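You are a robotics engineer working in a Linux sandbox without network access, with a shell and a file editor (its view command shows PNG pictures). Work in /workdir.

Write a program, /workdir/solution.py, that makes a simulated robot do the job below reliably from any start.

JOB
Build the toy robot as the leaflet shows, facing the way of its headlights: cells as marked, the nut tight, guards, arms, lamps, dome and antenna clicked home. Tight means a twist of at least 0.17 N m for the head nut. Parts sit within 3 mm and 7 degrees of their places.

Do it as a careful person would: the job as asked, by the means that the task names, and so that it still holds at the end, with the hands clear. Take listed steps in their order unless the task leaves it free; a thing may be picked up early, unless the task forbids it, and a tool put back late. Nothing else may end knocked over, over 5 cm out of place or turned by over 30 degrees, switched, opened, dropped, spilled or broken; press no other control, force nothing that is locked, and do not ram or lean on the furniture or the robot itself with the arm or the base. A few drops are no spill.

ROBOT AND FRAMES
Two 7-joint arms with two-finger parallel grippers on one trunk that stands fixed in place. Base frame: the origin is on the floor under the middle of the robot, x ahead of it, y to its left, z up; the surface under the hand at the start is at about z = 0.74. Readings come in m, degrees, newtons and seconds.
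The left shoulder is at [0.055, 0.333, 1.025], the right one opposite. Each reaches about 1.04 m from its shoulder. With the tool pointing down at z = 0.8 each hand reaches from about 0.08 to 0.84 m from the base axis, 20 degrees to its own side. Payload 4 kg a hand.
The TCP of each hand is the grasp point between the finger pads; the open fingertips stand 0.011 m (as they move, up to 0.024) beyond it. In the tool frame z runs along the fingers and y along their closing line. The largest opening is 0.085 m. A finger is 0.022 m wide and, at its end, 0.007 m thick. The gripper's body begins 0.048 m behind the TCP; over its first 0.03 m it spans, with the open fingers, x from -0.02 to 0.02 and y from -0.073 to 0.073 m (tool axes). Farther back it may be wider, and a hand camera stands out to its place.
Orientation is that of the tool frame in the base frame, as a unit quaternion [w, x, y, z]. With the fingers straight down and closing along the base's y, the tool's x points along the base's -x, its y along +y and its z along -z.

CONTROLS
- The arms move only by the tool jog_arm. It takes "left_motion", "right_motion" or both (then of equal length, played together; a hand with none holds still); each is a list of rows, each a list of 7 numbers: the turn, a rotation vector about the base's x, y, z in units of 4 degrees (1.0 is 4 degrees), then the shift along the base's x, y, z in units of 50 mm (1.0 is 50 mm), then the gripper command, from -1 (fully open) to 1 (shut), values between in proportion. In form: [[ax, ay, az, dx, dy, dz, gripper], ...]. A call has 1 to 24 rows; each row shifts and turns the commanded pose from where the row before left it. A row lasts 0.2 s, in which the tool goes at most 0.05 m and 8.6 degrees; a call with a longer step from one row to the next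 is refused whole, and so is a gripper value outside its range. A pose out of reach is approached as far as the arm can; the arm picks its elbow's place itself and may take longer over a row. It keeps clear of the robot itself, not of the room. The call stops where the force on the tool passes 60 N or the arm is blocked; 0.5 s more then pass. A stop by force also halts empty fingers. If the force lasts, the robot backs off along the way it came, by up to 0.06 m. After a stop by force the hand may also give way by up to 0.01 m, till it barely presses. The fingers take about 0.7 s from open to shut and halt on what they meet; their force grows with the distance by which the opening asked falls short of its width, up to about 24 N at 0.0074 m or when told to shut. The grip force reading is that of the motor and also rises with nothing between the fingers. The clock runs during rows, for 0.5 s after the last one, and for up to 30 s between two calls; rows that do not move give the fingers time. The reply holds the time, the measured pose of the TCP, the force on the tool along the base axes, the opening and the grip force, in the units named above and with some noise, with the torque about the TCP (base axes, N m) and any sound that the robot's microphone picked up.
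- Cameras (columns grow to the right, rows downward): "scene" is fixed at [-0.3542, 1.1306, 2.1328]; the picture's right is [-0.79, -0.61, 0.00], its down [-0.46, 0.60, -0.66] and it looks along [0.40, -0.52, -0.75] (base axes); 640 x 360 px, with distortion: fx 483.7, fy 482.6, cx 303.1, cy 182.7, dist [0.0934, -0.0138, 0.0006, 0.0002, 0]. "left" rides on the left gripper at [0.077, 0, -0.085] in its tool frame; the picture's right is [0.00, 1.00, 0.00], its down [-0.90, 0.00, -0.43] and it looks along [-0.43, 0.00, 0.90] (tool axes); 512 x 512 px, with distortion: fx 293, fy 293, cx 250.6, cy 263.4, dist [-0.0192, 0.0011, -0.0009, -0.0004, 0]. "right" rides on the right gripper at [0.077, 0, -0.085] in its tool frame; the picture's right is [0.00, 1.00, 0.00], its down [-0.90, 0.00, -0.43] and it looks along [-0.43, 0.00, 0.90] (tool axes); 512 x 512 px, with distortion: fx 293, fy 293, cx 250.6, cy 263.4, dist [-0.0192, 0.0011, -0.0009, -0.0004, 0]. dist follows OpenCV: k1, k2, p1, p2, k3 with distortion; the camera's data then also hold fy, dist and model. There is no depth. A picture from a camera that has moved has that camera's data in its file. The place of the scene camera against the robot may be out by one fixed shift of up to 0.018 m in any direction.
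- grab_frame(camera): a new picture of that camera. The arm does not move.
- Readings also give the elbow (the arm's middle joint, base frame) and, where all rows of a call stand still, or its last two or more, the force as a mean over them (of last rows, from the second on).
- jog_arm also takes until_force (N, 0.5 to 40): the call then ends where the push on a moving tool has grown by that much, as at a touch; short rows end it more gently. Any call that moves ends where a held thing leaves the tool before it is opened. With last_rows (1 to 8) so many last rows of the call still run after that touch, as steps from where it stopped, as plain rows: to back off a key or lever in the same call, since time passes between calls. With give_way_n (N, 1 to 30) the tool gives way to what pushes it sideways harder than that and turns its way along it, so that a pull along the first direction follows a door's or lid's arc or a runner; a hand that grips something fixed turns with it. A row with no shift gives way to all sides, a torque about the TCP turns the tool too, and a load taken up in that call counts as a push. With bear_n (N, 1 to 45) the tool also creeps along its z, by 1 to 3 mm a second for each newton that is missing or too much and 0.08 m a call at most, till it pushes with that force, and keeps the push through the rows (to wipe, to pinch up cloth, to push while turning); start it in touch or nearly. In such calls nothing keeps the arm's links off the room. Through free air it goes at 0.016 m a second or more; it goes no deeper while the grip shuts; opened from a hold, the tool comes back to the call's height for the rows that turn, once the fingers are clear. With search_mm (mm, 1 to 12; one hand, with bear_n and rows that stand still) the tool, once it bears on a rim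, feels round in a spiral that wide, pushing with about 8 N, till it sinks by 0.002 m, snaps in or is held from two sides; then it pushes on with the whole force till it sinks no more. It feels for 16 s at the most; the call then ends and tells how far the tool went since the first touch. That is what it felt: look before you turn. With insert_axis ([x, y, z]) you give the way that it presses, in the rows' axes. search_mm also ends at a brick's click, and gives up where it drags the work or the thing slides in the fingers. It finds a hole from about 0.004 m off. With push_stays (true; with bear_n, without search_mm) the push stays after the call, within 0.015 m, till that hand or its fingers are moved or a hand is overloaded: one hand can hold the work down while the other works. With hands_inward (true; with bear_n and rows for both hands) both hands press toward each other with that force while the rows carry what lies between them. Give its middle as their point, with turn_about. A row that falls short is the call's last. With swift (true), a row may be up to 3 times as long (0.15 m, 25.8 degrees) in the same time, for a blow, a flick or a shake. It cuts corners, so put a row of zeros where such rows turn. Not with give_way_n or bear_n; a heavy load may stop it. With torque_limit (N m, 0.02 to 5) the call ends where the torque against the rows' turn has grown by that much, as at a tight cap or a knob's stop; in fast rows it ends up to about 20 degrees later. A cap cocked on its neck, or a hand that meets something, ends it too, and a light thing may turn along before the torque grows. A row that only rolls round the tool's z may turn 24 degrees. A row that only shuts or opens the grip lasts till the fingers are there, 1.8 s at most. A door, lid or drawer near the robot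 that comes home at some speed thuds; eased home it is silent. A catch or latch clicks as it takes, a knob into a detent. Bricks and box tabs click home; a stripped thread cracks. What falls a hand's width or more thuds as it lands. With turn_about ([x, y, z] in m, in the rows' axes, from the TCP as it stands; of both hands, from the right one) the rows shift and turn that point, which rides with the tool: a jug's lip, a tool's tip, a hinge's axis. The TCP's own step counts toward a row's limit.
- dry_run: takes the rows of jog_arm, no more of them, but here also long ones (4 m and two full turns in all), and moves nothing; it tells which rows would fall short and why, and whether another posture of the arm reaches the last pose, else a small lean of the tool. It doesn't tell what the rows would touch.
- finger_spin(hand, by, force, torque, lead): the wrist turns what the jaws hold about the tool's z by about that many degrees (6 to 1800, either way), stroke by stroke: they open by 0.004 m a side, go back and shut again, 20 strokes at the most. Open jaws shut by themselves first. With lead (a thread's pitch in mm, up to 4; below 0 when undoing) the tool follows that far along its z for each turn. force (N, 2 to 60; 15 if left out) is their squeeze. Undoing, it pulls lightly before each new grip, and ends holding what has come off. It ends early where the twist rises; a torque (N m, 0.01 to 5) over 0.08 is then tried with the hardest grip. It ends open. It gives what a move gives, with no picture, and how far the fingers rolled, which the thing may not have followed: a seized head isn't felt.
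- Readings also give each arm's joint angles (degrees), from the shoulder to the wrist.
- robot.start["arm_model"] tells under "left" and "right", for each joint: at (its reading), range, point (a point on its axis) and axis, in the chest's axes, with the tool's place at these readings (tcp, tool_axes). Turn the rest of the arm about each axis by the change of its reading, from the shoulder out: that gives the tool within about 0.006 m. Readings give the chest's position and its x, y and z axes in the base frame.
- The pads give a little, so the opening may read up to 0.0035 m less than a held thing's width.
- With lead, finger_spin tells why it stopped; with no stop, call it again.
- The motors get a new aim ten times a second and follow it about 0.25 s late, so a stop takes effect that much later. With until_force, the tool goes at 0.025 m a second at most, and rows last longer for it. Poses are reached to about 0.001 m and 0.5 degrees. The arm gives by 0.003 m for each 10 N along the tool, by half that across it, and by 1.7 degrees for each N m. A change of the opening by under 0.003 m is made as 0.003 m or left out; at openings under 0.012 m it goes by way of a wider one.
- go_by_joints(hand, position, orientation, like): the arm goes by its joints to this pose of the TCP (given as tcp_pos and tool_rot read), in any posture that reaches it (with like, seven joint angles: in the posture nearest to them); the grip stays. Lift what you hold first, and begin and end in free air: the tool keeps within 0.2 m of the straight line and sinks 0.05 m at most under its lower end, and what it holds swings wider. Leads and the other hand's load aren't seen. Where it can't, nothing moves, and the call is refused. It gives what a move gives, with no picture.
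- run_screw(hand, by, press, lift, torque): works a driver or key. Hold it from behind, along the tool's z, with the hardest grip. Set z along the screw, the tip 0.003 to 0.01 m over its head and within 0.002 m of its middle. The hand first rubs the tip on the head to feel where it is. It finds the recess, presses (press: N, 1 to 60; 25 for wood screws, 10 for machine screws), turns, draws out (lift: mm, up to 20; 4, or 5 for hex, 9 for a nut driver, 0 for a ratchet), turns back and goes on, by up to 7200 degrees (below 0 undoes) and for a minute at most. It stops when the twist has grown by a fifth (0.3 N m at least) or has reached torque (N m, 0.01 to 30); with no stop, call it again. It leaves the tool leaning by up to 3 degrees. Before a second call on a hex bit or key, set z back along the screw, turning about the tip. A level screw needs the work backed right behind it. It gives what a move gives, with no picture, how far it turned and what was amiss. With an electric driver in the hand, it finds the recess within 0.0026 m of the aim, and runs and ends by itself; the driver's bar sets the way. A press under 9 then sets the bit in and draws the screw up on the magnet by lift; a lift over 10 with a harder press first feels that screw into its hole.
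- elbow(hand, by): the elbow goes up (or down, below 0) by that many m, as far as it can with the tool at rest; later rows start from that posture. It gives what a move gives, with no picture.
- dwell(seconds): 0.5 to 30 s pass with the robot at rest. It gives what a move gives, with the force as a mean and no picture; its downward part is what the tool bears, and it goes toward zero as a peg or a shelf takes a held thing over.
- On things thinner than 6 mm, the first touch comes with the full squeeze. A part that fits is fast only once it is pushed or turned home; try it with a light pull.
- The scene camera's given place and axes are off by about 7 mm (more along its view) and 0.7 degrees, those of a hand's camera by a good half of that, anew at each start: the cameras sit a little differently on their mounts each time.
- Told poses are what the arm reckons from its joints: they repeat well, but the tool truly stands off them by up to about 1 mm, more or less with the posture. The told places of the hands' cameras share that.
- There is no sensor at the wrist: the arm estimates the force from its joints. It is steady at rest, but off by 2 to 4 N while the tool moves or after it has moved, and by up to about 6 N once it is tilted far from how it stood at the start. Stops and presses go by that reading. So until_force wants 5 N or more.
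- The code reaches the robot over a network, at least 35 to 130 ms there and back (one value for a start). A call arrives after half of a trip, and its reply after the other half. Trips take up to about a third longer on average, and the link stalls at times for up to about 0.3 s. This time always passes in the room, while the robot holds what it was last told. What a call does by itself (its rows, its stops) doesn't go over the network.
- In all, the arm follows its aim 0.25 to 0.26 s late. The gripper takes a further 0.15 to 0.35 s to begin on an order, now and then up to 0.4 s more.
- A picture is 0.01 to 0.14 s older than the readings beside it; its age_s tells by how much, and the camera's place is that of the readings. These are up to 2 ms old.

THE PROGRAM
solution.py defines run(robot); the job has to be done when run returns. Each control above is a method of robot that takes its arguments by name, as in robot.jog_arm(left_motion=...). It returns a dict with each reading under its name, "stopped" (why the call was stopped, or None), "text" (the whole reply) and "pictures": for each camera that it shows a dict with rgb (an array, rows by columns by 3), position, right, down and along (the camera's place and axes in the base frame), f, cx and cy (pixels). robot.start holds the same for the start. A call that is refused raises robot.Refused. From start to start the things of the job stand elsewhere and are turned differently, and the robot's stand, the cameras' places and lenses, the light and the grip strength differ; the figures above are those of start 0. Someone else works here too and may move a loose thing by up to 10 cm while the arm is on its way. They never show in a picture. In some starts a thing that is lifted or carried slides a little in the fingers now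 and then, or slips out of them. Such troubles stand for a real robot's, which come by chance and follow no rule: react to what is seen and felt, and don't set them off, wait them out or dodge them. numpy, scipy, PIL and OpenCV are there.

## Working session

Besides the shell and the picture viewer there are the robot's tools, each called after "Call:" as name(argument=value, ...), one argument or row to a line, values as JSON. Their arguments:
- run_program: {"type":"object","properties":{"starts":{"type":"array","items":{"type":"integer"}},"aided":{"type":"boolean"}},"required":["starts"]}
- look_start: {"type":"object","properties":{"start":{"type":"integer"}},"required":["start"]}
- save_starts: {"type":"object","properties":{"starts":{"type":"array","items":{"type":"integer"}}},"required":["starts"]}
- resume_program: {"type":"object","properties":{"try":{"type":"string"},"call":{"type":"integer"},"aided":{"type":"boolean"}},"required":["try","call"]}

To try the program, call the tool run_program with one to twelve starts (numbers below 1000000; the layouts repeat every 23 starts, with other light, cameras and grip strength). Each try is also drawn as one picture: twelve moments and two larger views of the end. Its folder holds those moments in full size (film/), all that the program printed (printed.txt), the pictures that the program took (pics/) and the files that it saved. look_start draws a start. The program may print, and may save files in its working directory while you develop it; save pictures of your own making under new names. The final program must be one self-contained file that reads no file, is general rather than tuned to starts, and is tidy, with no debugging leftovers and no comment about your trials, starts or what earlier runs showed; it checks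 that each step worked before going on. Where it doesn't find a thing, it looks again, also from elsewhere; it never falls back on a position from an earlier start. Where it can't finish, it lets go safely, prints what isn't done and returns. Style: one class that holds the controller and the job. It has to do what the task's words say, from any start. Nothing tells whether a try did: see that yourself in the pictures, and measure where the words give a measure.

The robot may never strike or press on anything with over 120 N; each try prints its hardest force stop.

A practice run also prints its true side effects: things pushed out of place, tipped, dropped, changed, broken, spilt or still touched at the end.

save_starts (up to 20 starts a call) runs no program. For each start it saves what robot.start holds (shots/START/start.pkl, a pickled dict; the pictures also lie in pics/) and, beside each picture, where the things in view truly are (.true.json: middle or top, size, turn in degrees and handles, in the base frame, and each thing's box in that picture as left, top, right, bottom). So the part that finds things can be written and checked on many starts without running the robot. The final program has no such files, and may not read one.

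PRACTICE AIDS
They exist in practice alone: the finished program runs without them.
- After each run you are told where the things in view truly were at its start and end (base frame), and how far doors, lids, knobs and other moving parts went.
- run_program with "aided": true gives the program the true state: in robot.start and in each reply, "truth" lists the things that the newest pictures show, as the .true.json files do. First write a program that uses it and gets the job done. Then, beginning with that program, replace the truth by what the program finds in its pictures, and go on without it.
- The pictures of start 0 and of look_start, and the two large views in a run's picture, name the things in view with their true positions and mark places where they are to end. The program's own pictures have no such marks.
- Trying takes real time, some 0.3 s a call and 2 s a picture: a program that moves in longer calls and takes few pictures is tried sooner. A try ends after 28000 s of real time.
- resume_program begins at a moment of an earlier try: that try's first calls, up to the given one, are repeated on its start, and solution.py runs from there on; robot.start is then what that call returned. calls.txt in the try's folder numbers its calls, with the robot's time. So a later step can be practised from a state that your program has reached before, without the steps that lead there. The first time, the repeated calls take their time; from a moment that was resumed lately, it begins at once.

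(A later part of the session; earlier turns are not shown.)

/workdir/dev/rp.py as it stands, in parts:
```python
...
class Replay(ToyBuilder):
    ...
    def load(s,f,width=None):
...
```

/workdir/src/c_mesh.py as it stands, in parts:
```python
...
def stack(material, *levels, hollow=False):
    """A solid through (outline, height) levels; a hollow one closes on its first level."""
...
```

View /workdir/view/a.png

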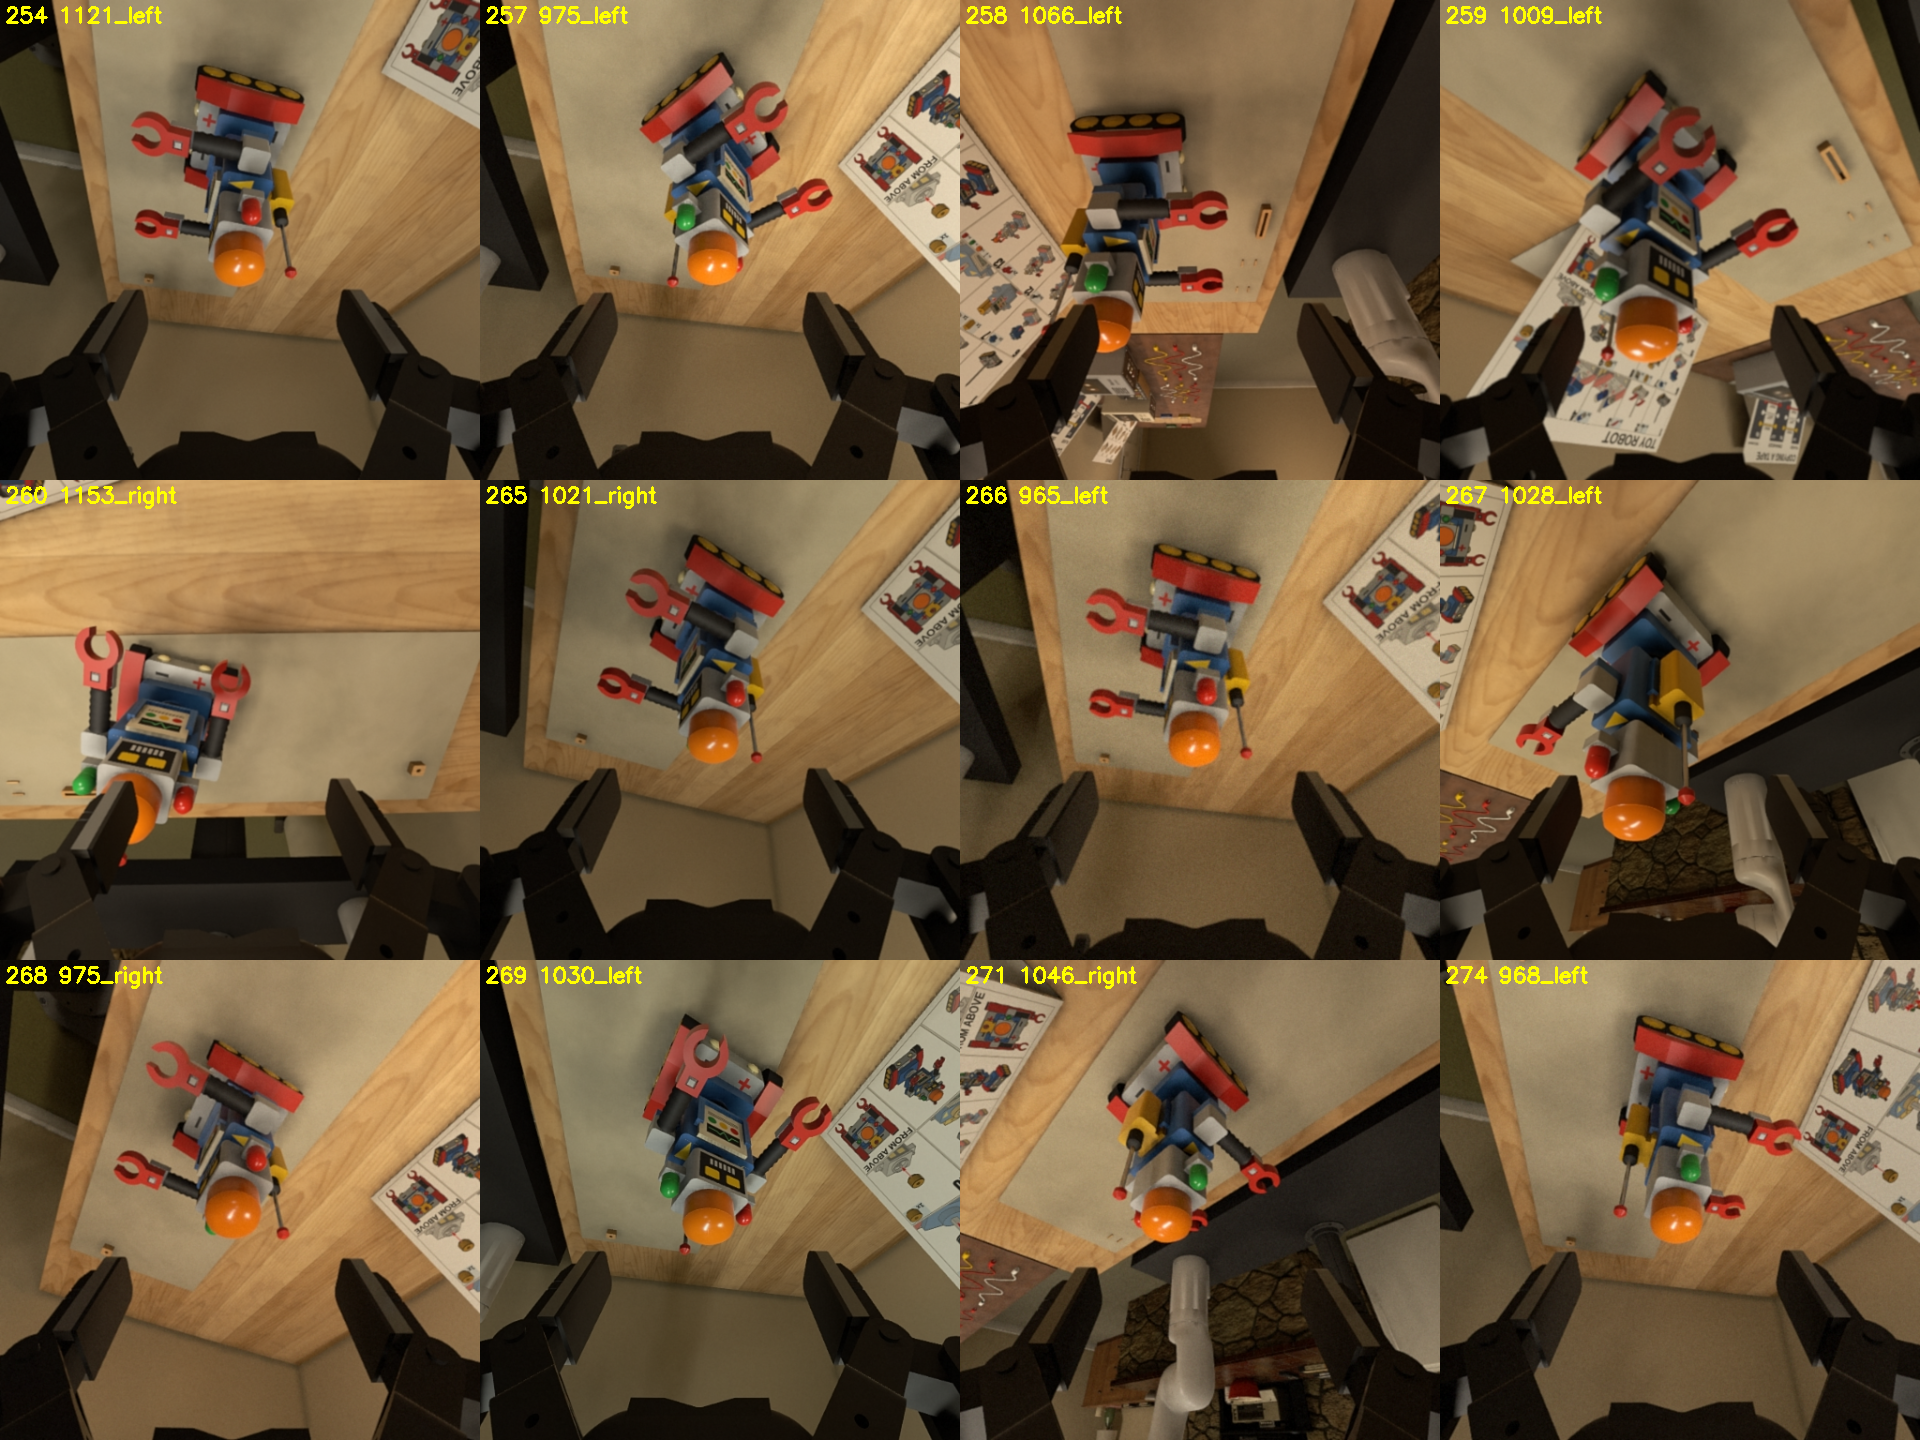

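View /workdir/view/b.png

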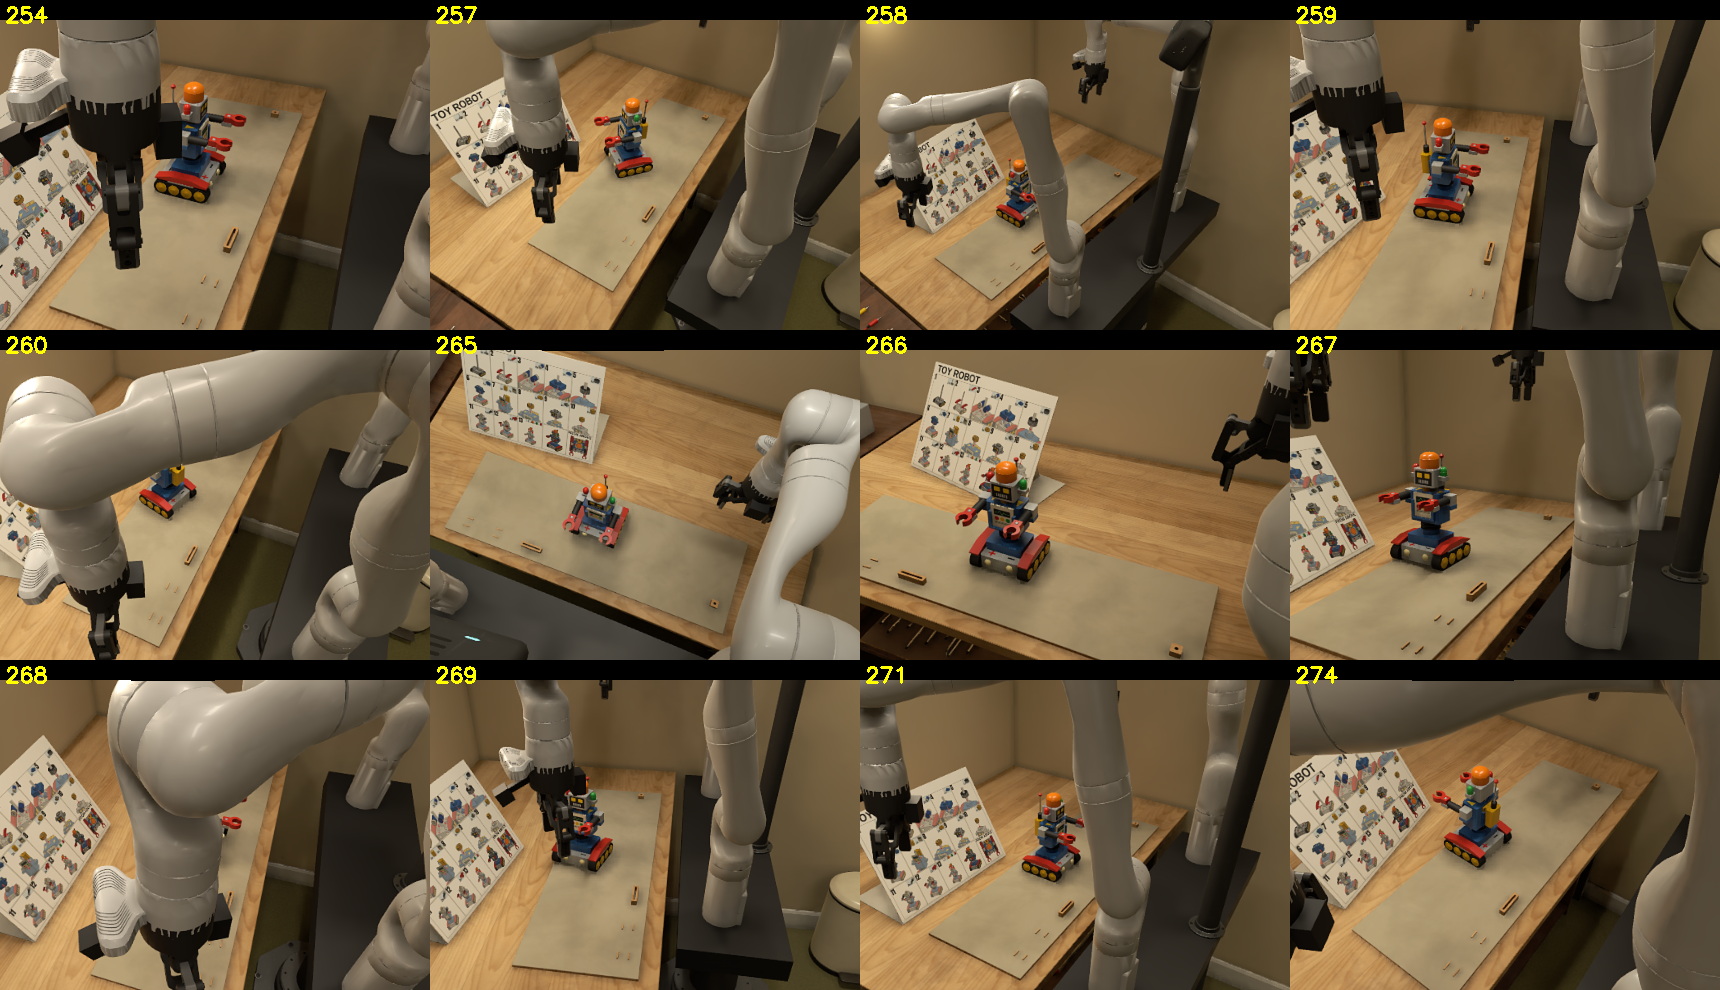

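```bash
cd /workdir/runs; grep -n "NUT_TORQUE\b" ../solution.py | head -3; grep -n -A16 "^def cell_pieces" ../solution.py; grep -n "cell" ../solution.py | sed -n 1,30p | cut -c1-200; cat 027_start254/pics/$(ls 027_start254/pics | grep json | sed -n 20p) | head -c 700
```

```text
1687:NUT_PITCH, NUT_TORQUE = 1.0, 0.25
2298:            self.call("finger_spin", hand=hand, by=720, lead=NUT_PITCH, torque=NUT_TORQUE, force=20)
374:def cell_pieces():
375-    """The cell stands about its middle, its plus end up."""
376-    r = 12.8
377-    pieces = turned("navy", (r, -25), (r, 9.7)) + turned("cream", (r, 9.7), (r, 23))
378-    return pieces + turned("steel", (3.3, 23), (3.3, 25), count=12)
379-
380-
381-def cover_pieces():
382-    hole, wall, inside = oblong(5.4, 5.4), oblong(33, 43, 5), oblong(31, 41, 3)
383-    boss = circle(19.8)
384-    return stack("blue", (hole, 19), (inside, 19), (inside, 0), (wall, 0), (wall, 21), (boss, 21),
385-                 (boss, 34), (hole, 34), hollow=True)
386-
387-
388-def waist_pieces():
389-    r, hole = 22.75, 7.5
390-    return turned("black", (hole, 0), (r, 0), (r, 17.8), (hole, 17.8), hollow=True, count=32)
374:def cell_pieces():
375:    """The cell stands about its middle, its plus end up."""
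483:    """What is fixed on the mat: the panel's slot, the antenna's block and the cells' cradles."""
507:    "base": base_pieces(), "guard": guard_pieces(), "cell": cell_pieces(), "cover": cover_pieces(),
899:    ("waist ring", "black", ROUND, "0", "1", 1, True), ("arm", "black", 1, "012", "35", 2), ("cell", "navy", ROUND, "01", "5", 2),
1223:def relief_cells(points):
1224:    cells = ((points[..., :2] - RELIEF_LOW.astype(np.float32)) / RELIEF_STEP + 0.5).astype(np.int32)
1225:    return np.ravel_multi_index((cells[..., 0], cells[..., 1]), RELIEF_SIZE, mode="clip")
1238:    np.maximum.at(heights.reshape(-1), relief_cells(points), points[:, 2].astype(np.float32))
1250:    allowed &= np.all(points[:, 2:7, 2] > room.links.take(relief_cells(points[:, 2:7])), axis=1)
1302:            cells = relief_cells(world)
1304:                cost[chunk] += np.where(np.any(world[..., 2] < heights.take(cells), axis=1), fine, 0)
1311:    return np.all(world[..., 2] > np.maximum(room.layers[-1].take(relief_cells(world)), room.floor) + 6 * MM, axis=1)
1381:    return np.any(lines[..., 2] < room.layers[0].take(relief_cells(lines)), axis=-1)
1414:    "cell": [pinch(2, 50, ((-9, 9), (-9, 9))), pinch(1, 25.6, ((0, 0), (-23, 23)), ROUGH)],
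1634:    rises = lambda way: [heights.take(relief_cells(points + way)) - points[:, 2].min() - 6.5 * MM for heights in room.layers]
1653:    fitting("right cell", "cell", "base", (0, -23, 41), 12, drop=6, tip=90),
1654:    fitting("left cell", "cell", "base", (0, 23, 41), 12, drop=6, tip=-90),
{"position": [0.5415, -0.0551, 1.0647], "right": [-0.9667, -0.2543, -0.0282], "down": [-0.2176, 0.7592, 0.6134], "along": [-0.1346, 0.5991, -0.7893], "f": 293.0, "cx": 250.6, "cy": 263.4, "fy": 293.0, "dist": [-0.0192, 0.0011, -0.0009, -0.0004, 0], "model": "radial", "age_s": 0.07}
```

```bash
cd /workdir/runs; python - <<'E'
import glob,os,cv2,json,numpy as np
base={254:(.519,.04,-90),257:(.493,.079,141),258:(.453,.101,-88),259:(.419,.14,-90),260:(.581,.024,75),265:(.416,.02,-90),266:(.518,.14,-90),267:(.46,.19,175),268:(.489,.022,-88),269:(.445,.141,165),271:(.418,-.012,-90),274:(.559,.008,88)}
N=300
def top(f,b):
    c=json.load(open(f[:-4]+'.json')); h=np.radians(b[2]-90)
    u,v=np.meshgrid(np.linspace(.075,-.075,N),np.linspace(.075,-.075,N))
    P=np.stack([b[0]+v*np.cos(h)-u*np.sin(h),b[1]+v*np.sin(h)+u*np.cos(h),np.full_like(u,.792)],-1)-c['position']
    z=P@c['along']; x=P@c['right']/z*c['f']+c['cx']; y=P@c['down']/z*c['fy']+c['cy']
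    if z.min()<.03 or not(20<x[N//2,N//2]<490 and 20<y[N//2,N//2]<380): return None,0
    return cv2.remap(cv2.imread(f),x.astype('f'),y.astype('f'),cv2.INTER_CUBIC),z.mean()
tiles=[]
for s,b in base.items():
    fs=sorted(glob.glob(f'027_start{s}/pics/*.png'),key=lambda f:int(os.path.basename(f).split('_')[0]))
    best=[]
    for f in fs[3:]:
        if 'scene' in f: continue
        n=int(os.path.basename(f).split('_')[0])
        if n>560: break
        im,z=top(f,b)
        if im is None: continue
        navy=lambda r:float(np.mean(r[...,0].astype(float)>1.15*r[...,2]+4))
        l,r,m=navy(im[115:185,88:120]),navy(im[115:185,180:212]),navy(im[95:205,140:160])
        best.append((min(l,r)-m-z,n,im))
    best.sort(key=lambda t:-t[0])
    for _,n,im in best[:2]:
        im=im.copy(); cv2.putText(im,f'{s} #{n}',(5,20),0,.6,(0,255,255),2); tiles.append(im)
cv2.imwrite('/workdir/view/a.png',np.vstack([np.hstack(tiles[i:i+6]) for i in range(0,24,6)]))
E
```

```text
(no output)
```

View /workdir/view/a.png

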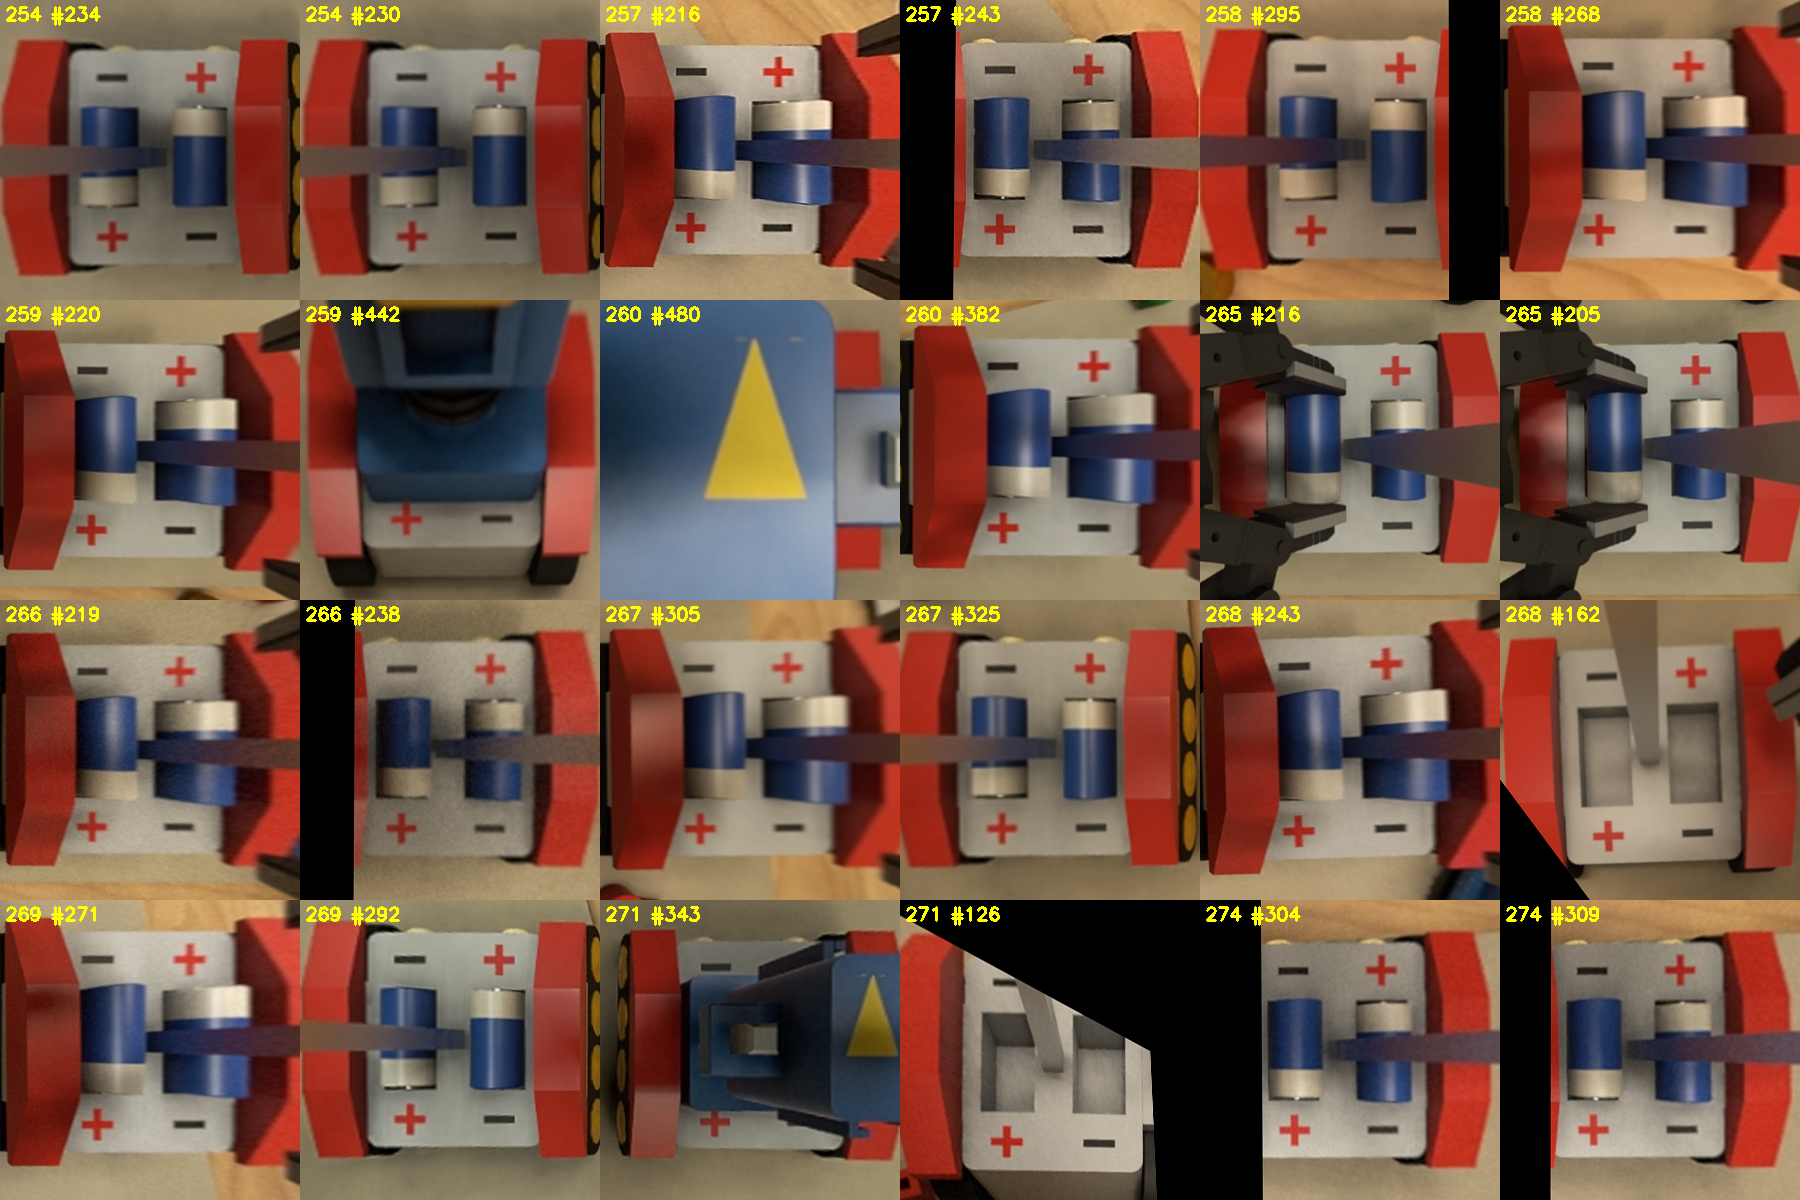

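```bash
cd /workdir/runs; python - <<'E'
import glob,os,cv2,json,numpy as np
base={265:(.416,.02,-90,205,420),271:(.418,-.012,-90,170,320)}
N=220
def top(f,b):
    c=json.load(open(f[:-4]+'.json')); h=np.radians(b[2]-90)
    u,v=np.meshgrid(np.linspace(.075,-.075,N),np.linspace(.075,-.075,N))
    P=np.stack([b[0]+v*np.cos(h)-u*np.sin(h),b[1]+v*np.sin(h)+u*np.cos(h),np.full_like(u,.792)],-1)-c['position']
    z=P@c['along']; x=P@c['right']/z*c['f']+c['cx']; y=P@c['down']/z*c['fy']+c['cy']
    if z.min()<.03 or not(0<x[N//2,N//2]<510 and 0<y[N//2,N//2]<450): return None
    return cv2.remap(cv2.imread(f),x.astype('f'),y.astype('f'),cv2.INTER_CUBIC)
tiles=[]
for s,b in base.items():
    for f in sorted(glob.glob(f'027_start{s}/pics/*.png'),key=lambda f:int(os.path.basename(f).split('_')[0])):
        n=int(os.path.basename(f).split('_')[0])
        if not b[3]<=n<=b[4] or 'scene' in f: continue
        im=top(f,b)
        if im is not None: cv2.putText(im,f'{s} #{n}',(5,20),0,.6,(0,255,255),2); tiles.append(im)
while len(tiles)%8: tiles.append(np.zeros((N,N,3),np.uint8))
cv2.imwrite('/workdir/view/a.png',np.vstack([np.hstack(tiles[i:i+8]) for i in range(0,len(tiles),8)]))
E
cmp /workdir/solution.py 027_start254/solution.py && echo same; grep -n "open(\|imwrite\|pickle\|truth\|print(" /workdir/solution.py; grep -n "#" /workdir/solution.py | cut -c1-190 | head -40; sed -n 1,25p /workdir/solution.py
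```

```text
same
2399:                print("%s: %s" % (label, setback))
2431:    print("Not done: " + ", ".join(remaining) if remaining else "The toy robot is built.")
21:# ---------------------------------------------------------------- rigid poses (4 x 4, metres)
113:# ---------------------------------------------------------------- the arms' kinematics
212:# ---------------------------------------------------------------- shapes (drawn in mm)
337:# Each part is drawn as it sits on the finished robot: x to the front, z up, its foot at z = 0.
517:# ---------------------------------------------------------------- drawing shapes into a view
623:# ---------------------------------------------------------------- colours
625:# Each material's shades against the mat: share; mean brightness, blueness, redness; their spread (Cholesky).
672:WOOD_TINT = np.array([0.145, -0.195])  # the logarithms of the wood's red and blue over its green, against the mat's
688:    fits[:, MATERIAL["cream"]] = fits[:, [MATERIAL["cream"], MATERIAL["mat"]]].max(1)  # in shadow it looks like the mat
723:# ---------------------------------------------------------------- fitting shapes to edges
725:PLAY = np.array([1, 1, 1, 2, 2, 2])  # a camera's shift (m) and turn (rad) for each metre of its slack
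872:# ---------------------------------------------------------------- finding things on the bench
903:# Turns that leave a part's outline the same, but not its face.
992:    stance = 0.06 if shape.radius > 0.1 else 2 * MM  # the toy tips as soon as one of its tracks is off
1207:            found.merit -= 0.5 * np.exp(-found.score / 100) * (kind.name == "panel")  # the bare mat has its colour, too
1214:# ---------------------------------------------------------------- room for the arms
1393:# ---------------------------------------------------------------- ways to hold a part
1408:ROUGH = 1.5  # the cost of a pinch that is only good for moving a part on the mat
1463:            cost += 2 * (inverse(grip.frame @ spun)[0, 3] < tips[:, 0])  # the fingers would hide its socket
1465:            cost += spun[0, 0] < -0.3  # the camera would see only its back
1540:            if exact is None:  # a part that falls from between slanting fingers rolls off the lower one
1638:# ---------------------------------------------------------------- the leaflet's steps
1679:# ---------------------------------------------------------------- the controller and the job
1683:# Where to feel for a seat: along the camera's line of sight, across it, and turned.
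1713:    # ------------------------------------------------------------ moving
1845:    # ------------------------------------------------------------ seeing
1978:        if kind.name == "panel" and found.T[2, 0] < -0.7:  # its back doesn't show which edge is its top
2083:    # ------------------------------------------------------------ handling
2355:            self.track(self.look(hand), self.toy["base"])  # the bare base is a loose thing, and may have been moved
"""Builds the toy robot of the leaflet with two arms and their hand cameras."""
import contextlib
import functools
import itertools
from types import SimpleNamespace as Record

import cv2
import numpy as np
from scipy import linalg, ndimage
from scipy.sparse.csgraph import dijkstra
from scipy.spatial.distance import cdist
from scipy.spatial.transform import Rotation

MM = 0.001
UP = np.array([0.0, 0.0, 1.0])
HANDS = ("left", "right")
OTHER = {"left": "right", "right": "left"}
TABLE_TOP, MAT_TOP = 0.740, 0.748


# ---------------------------------------------------------------- rigid poses (4 x 4, metres)

def unit(v):
    v = np.asarray(v, float)
    return v / np.maximum(np.linalg.norm(v, axis=-1, keepdims=True), 1e-12)
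```

View /workdir/view/a.png

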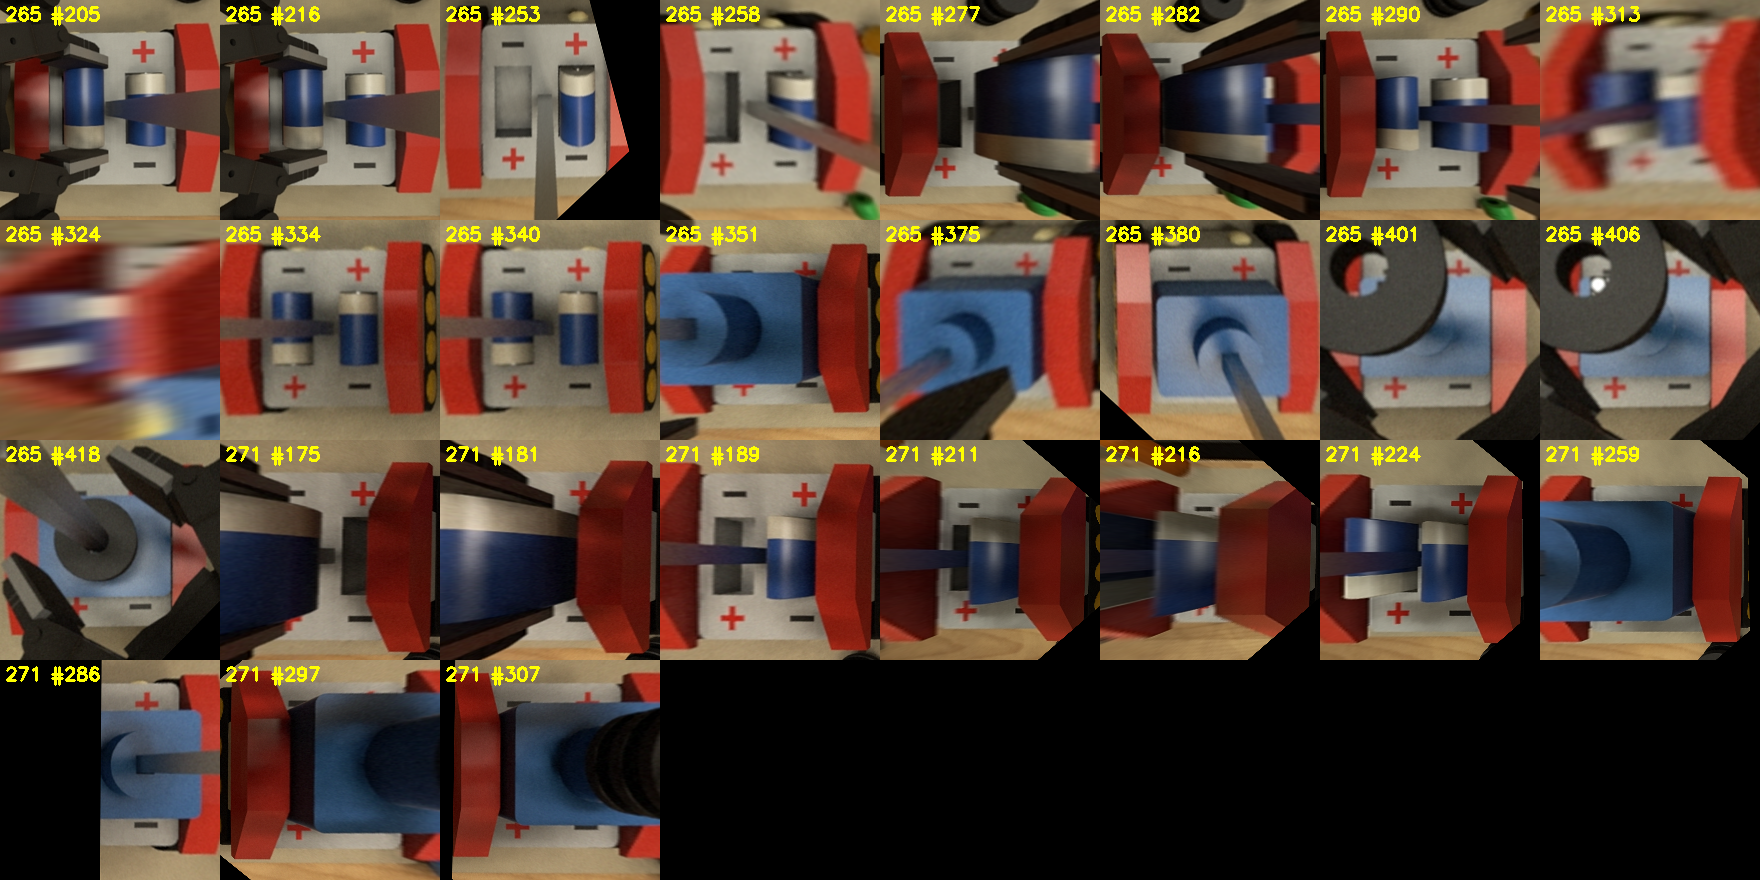

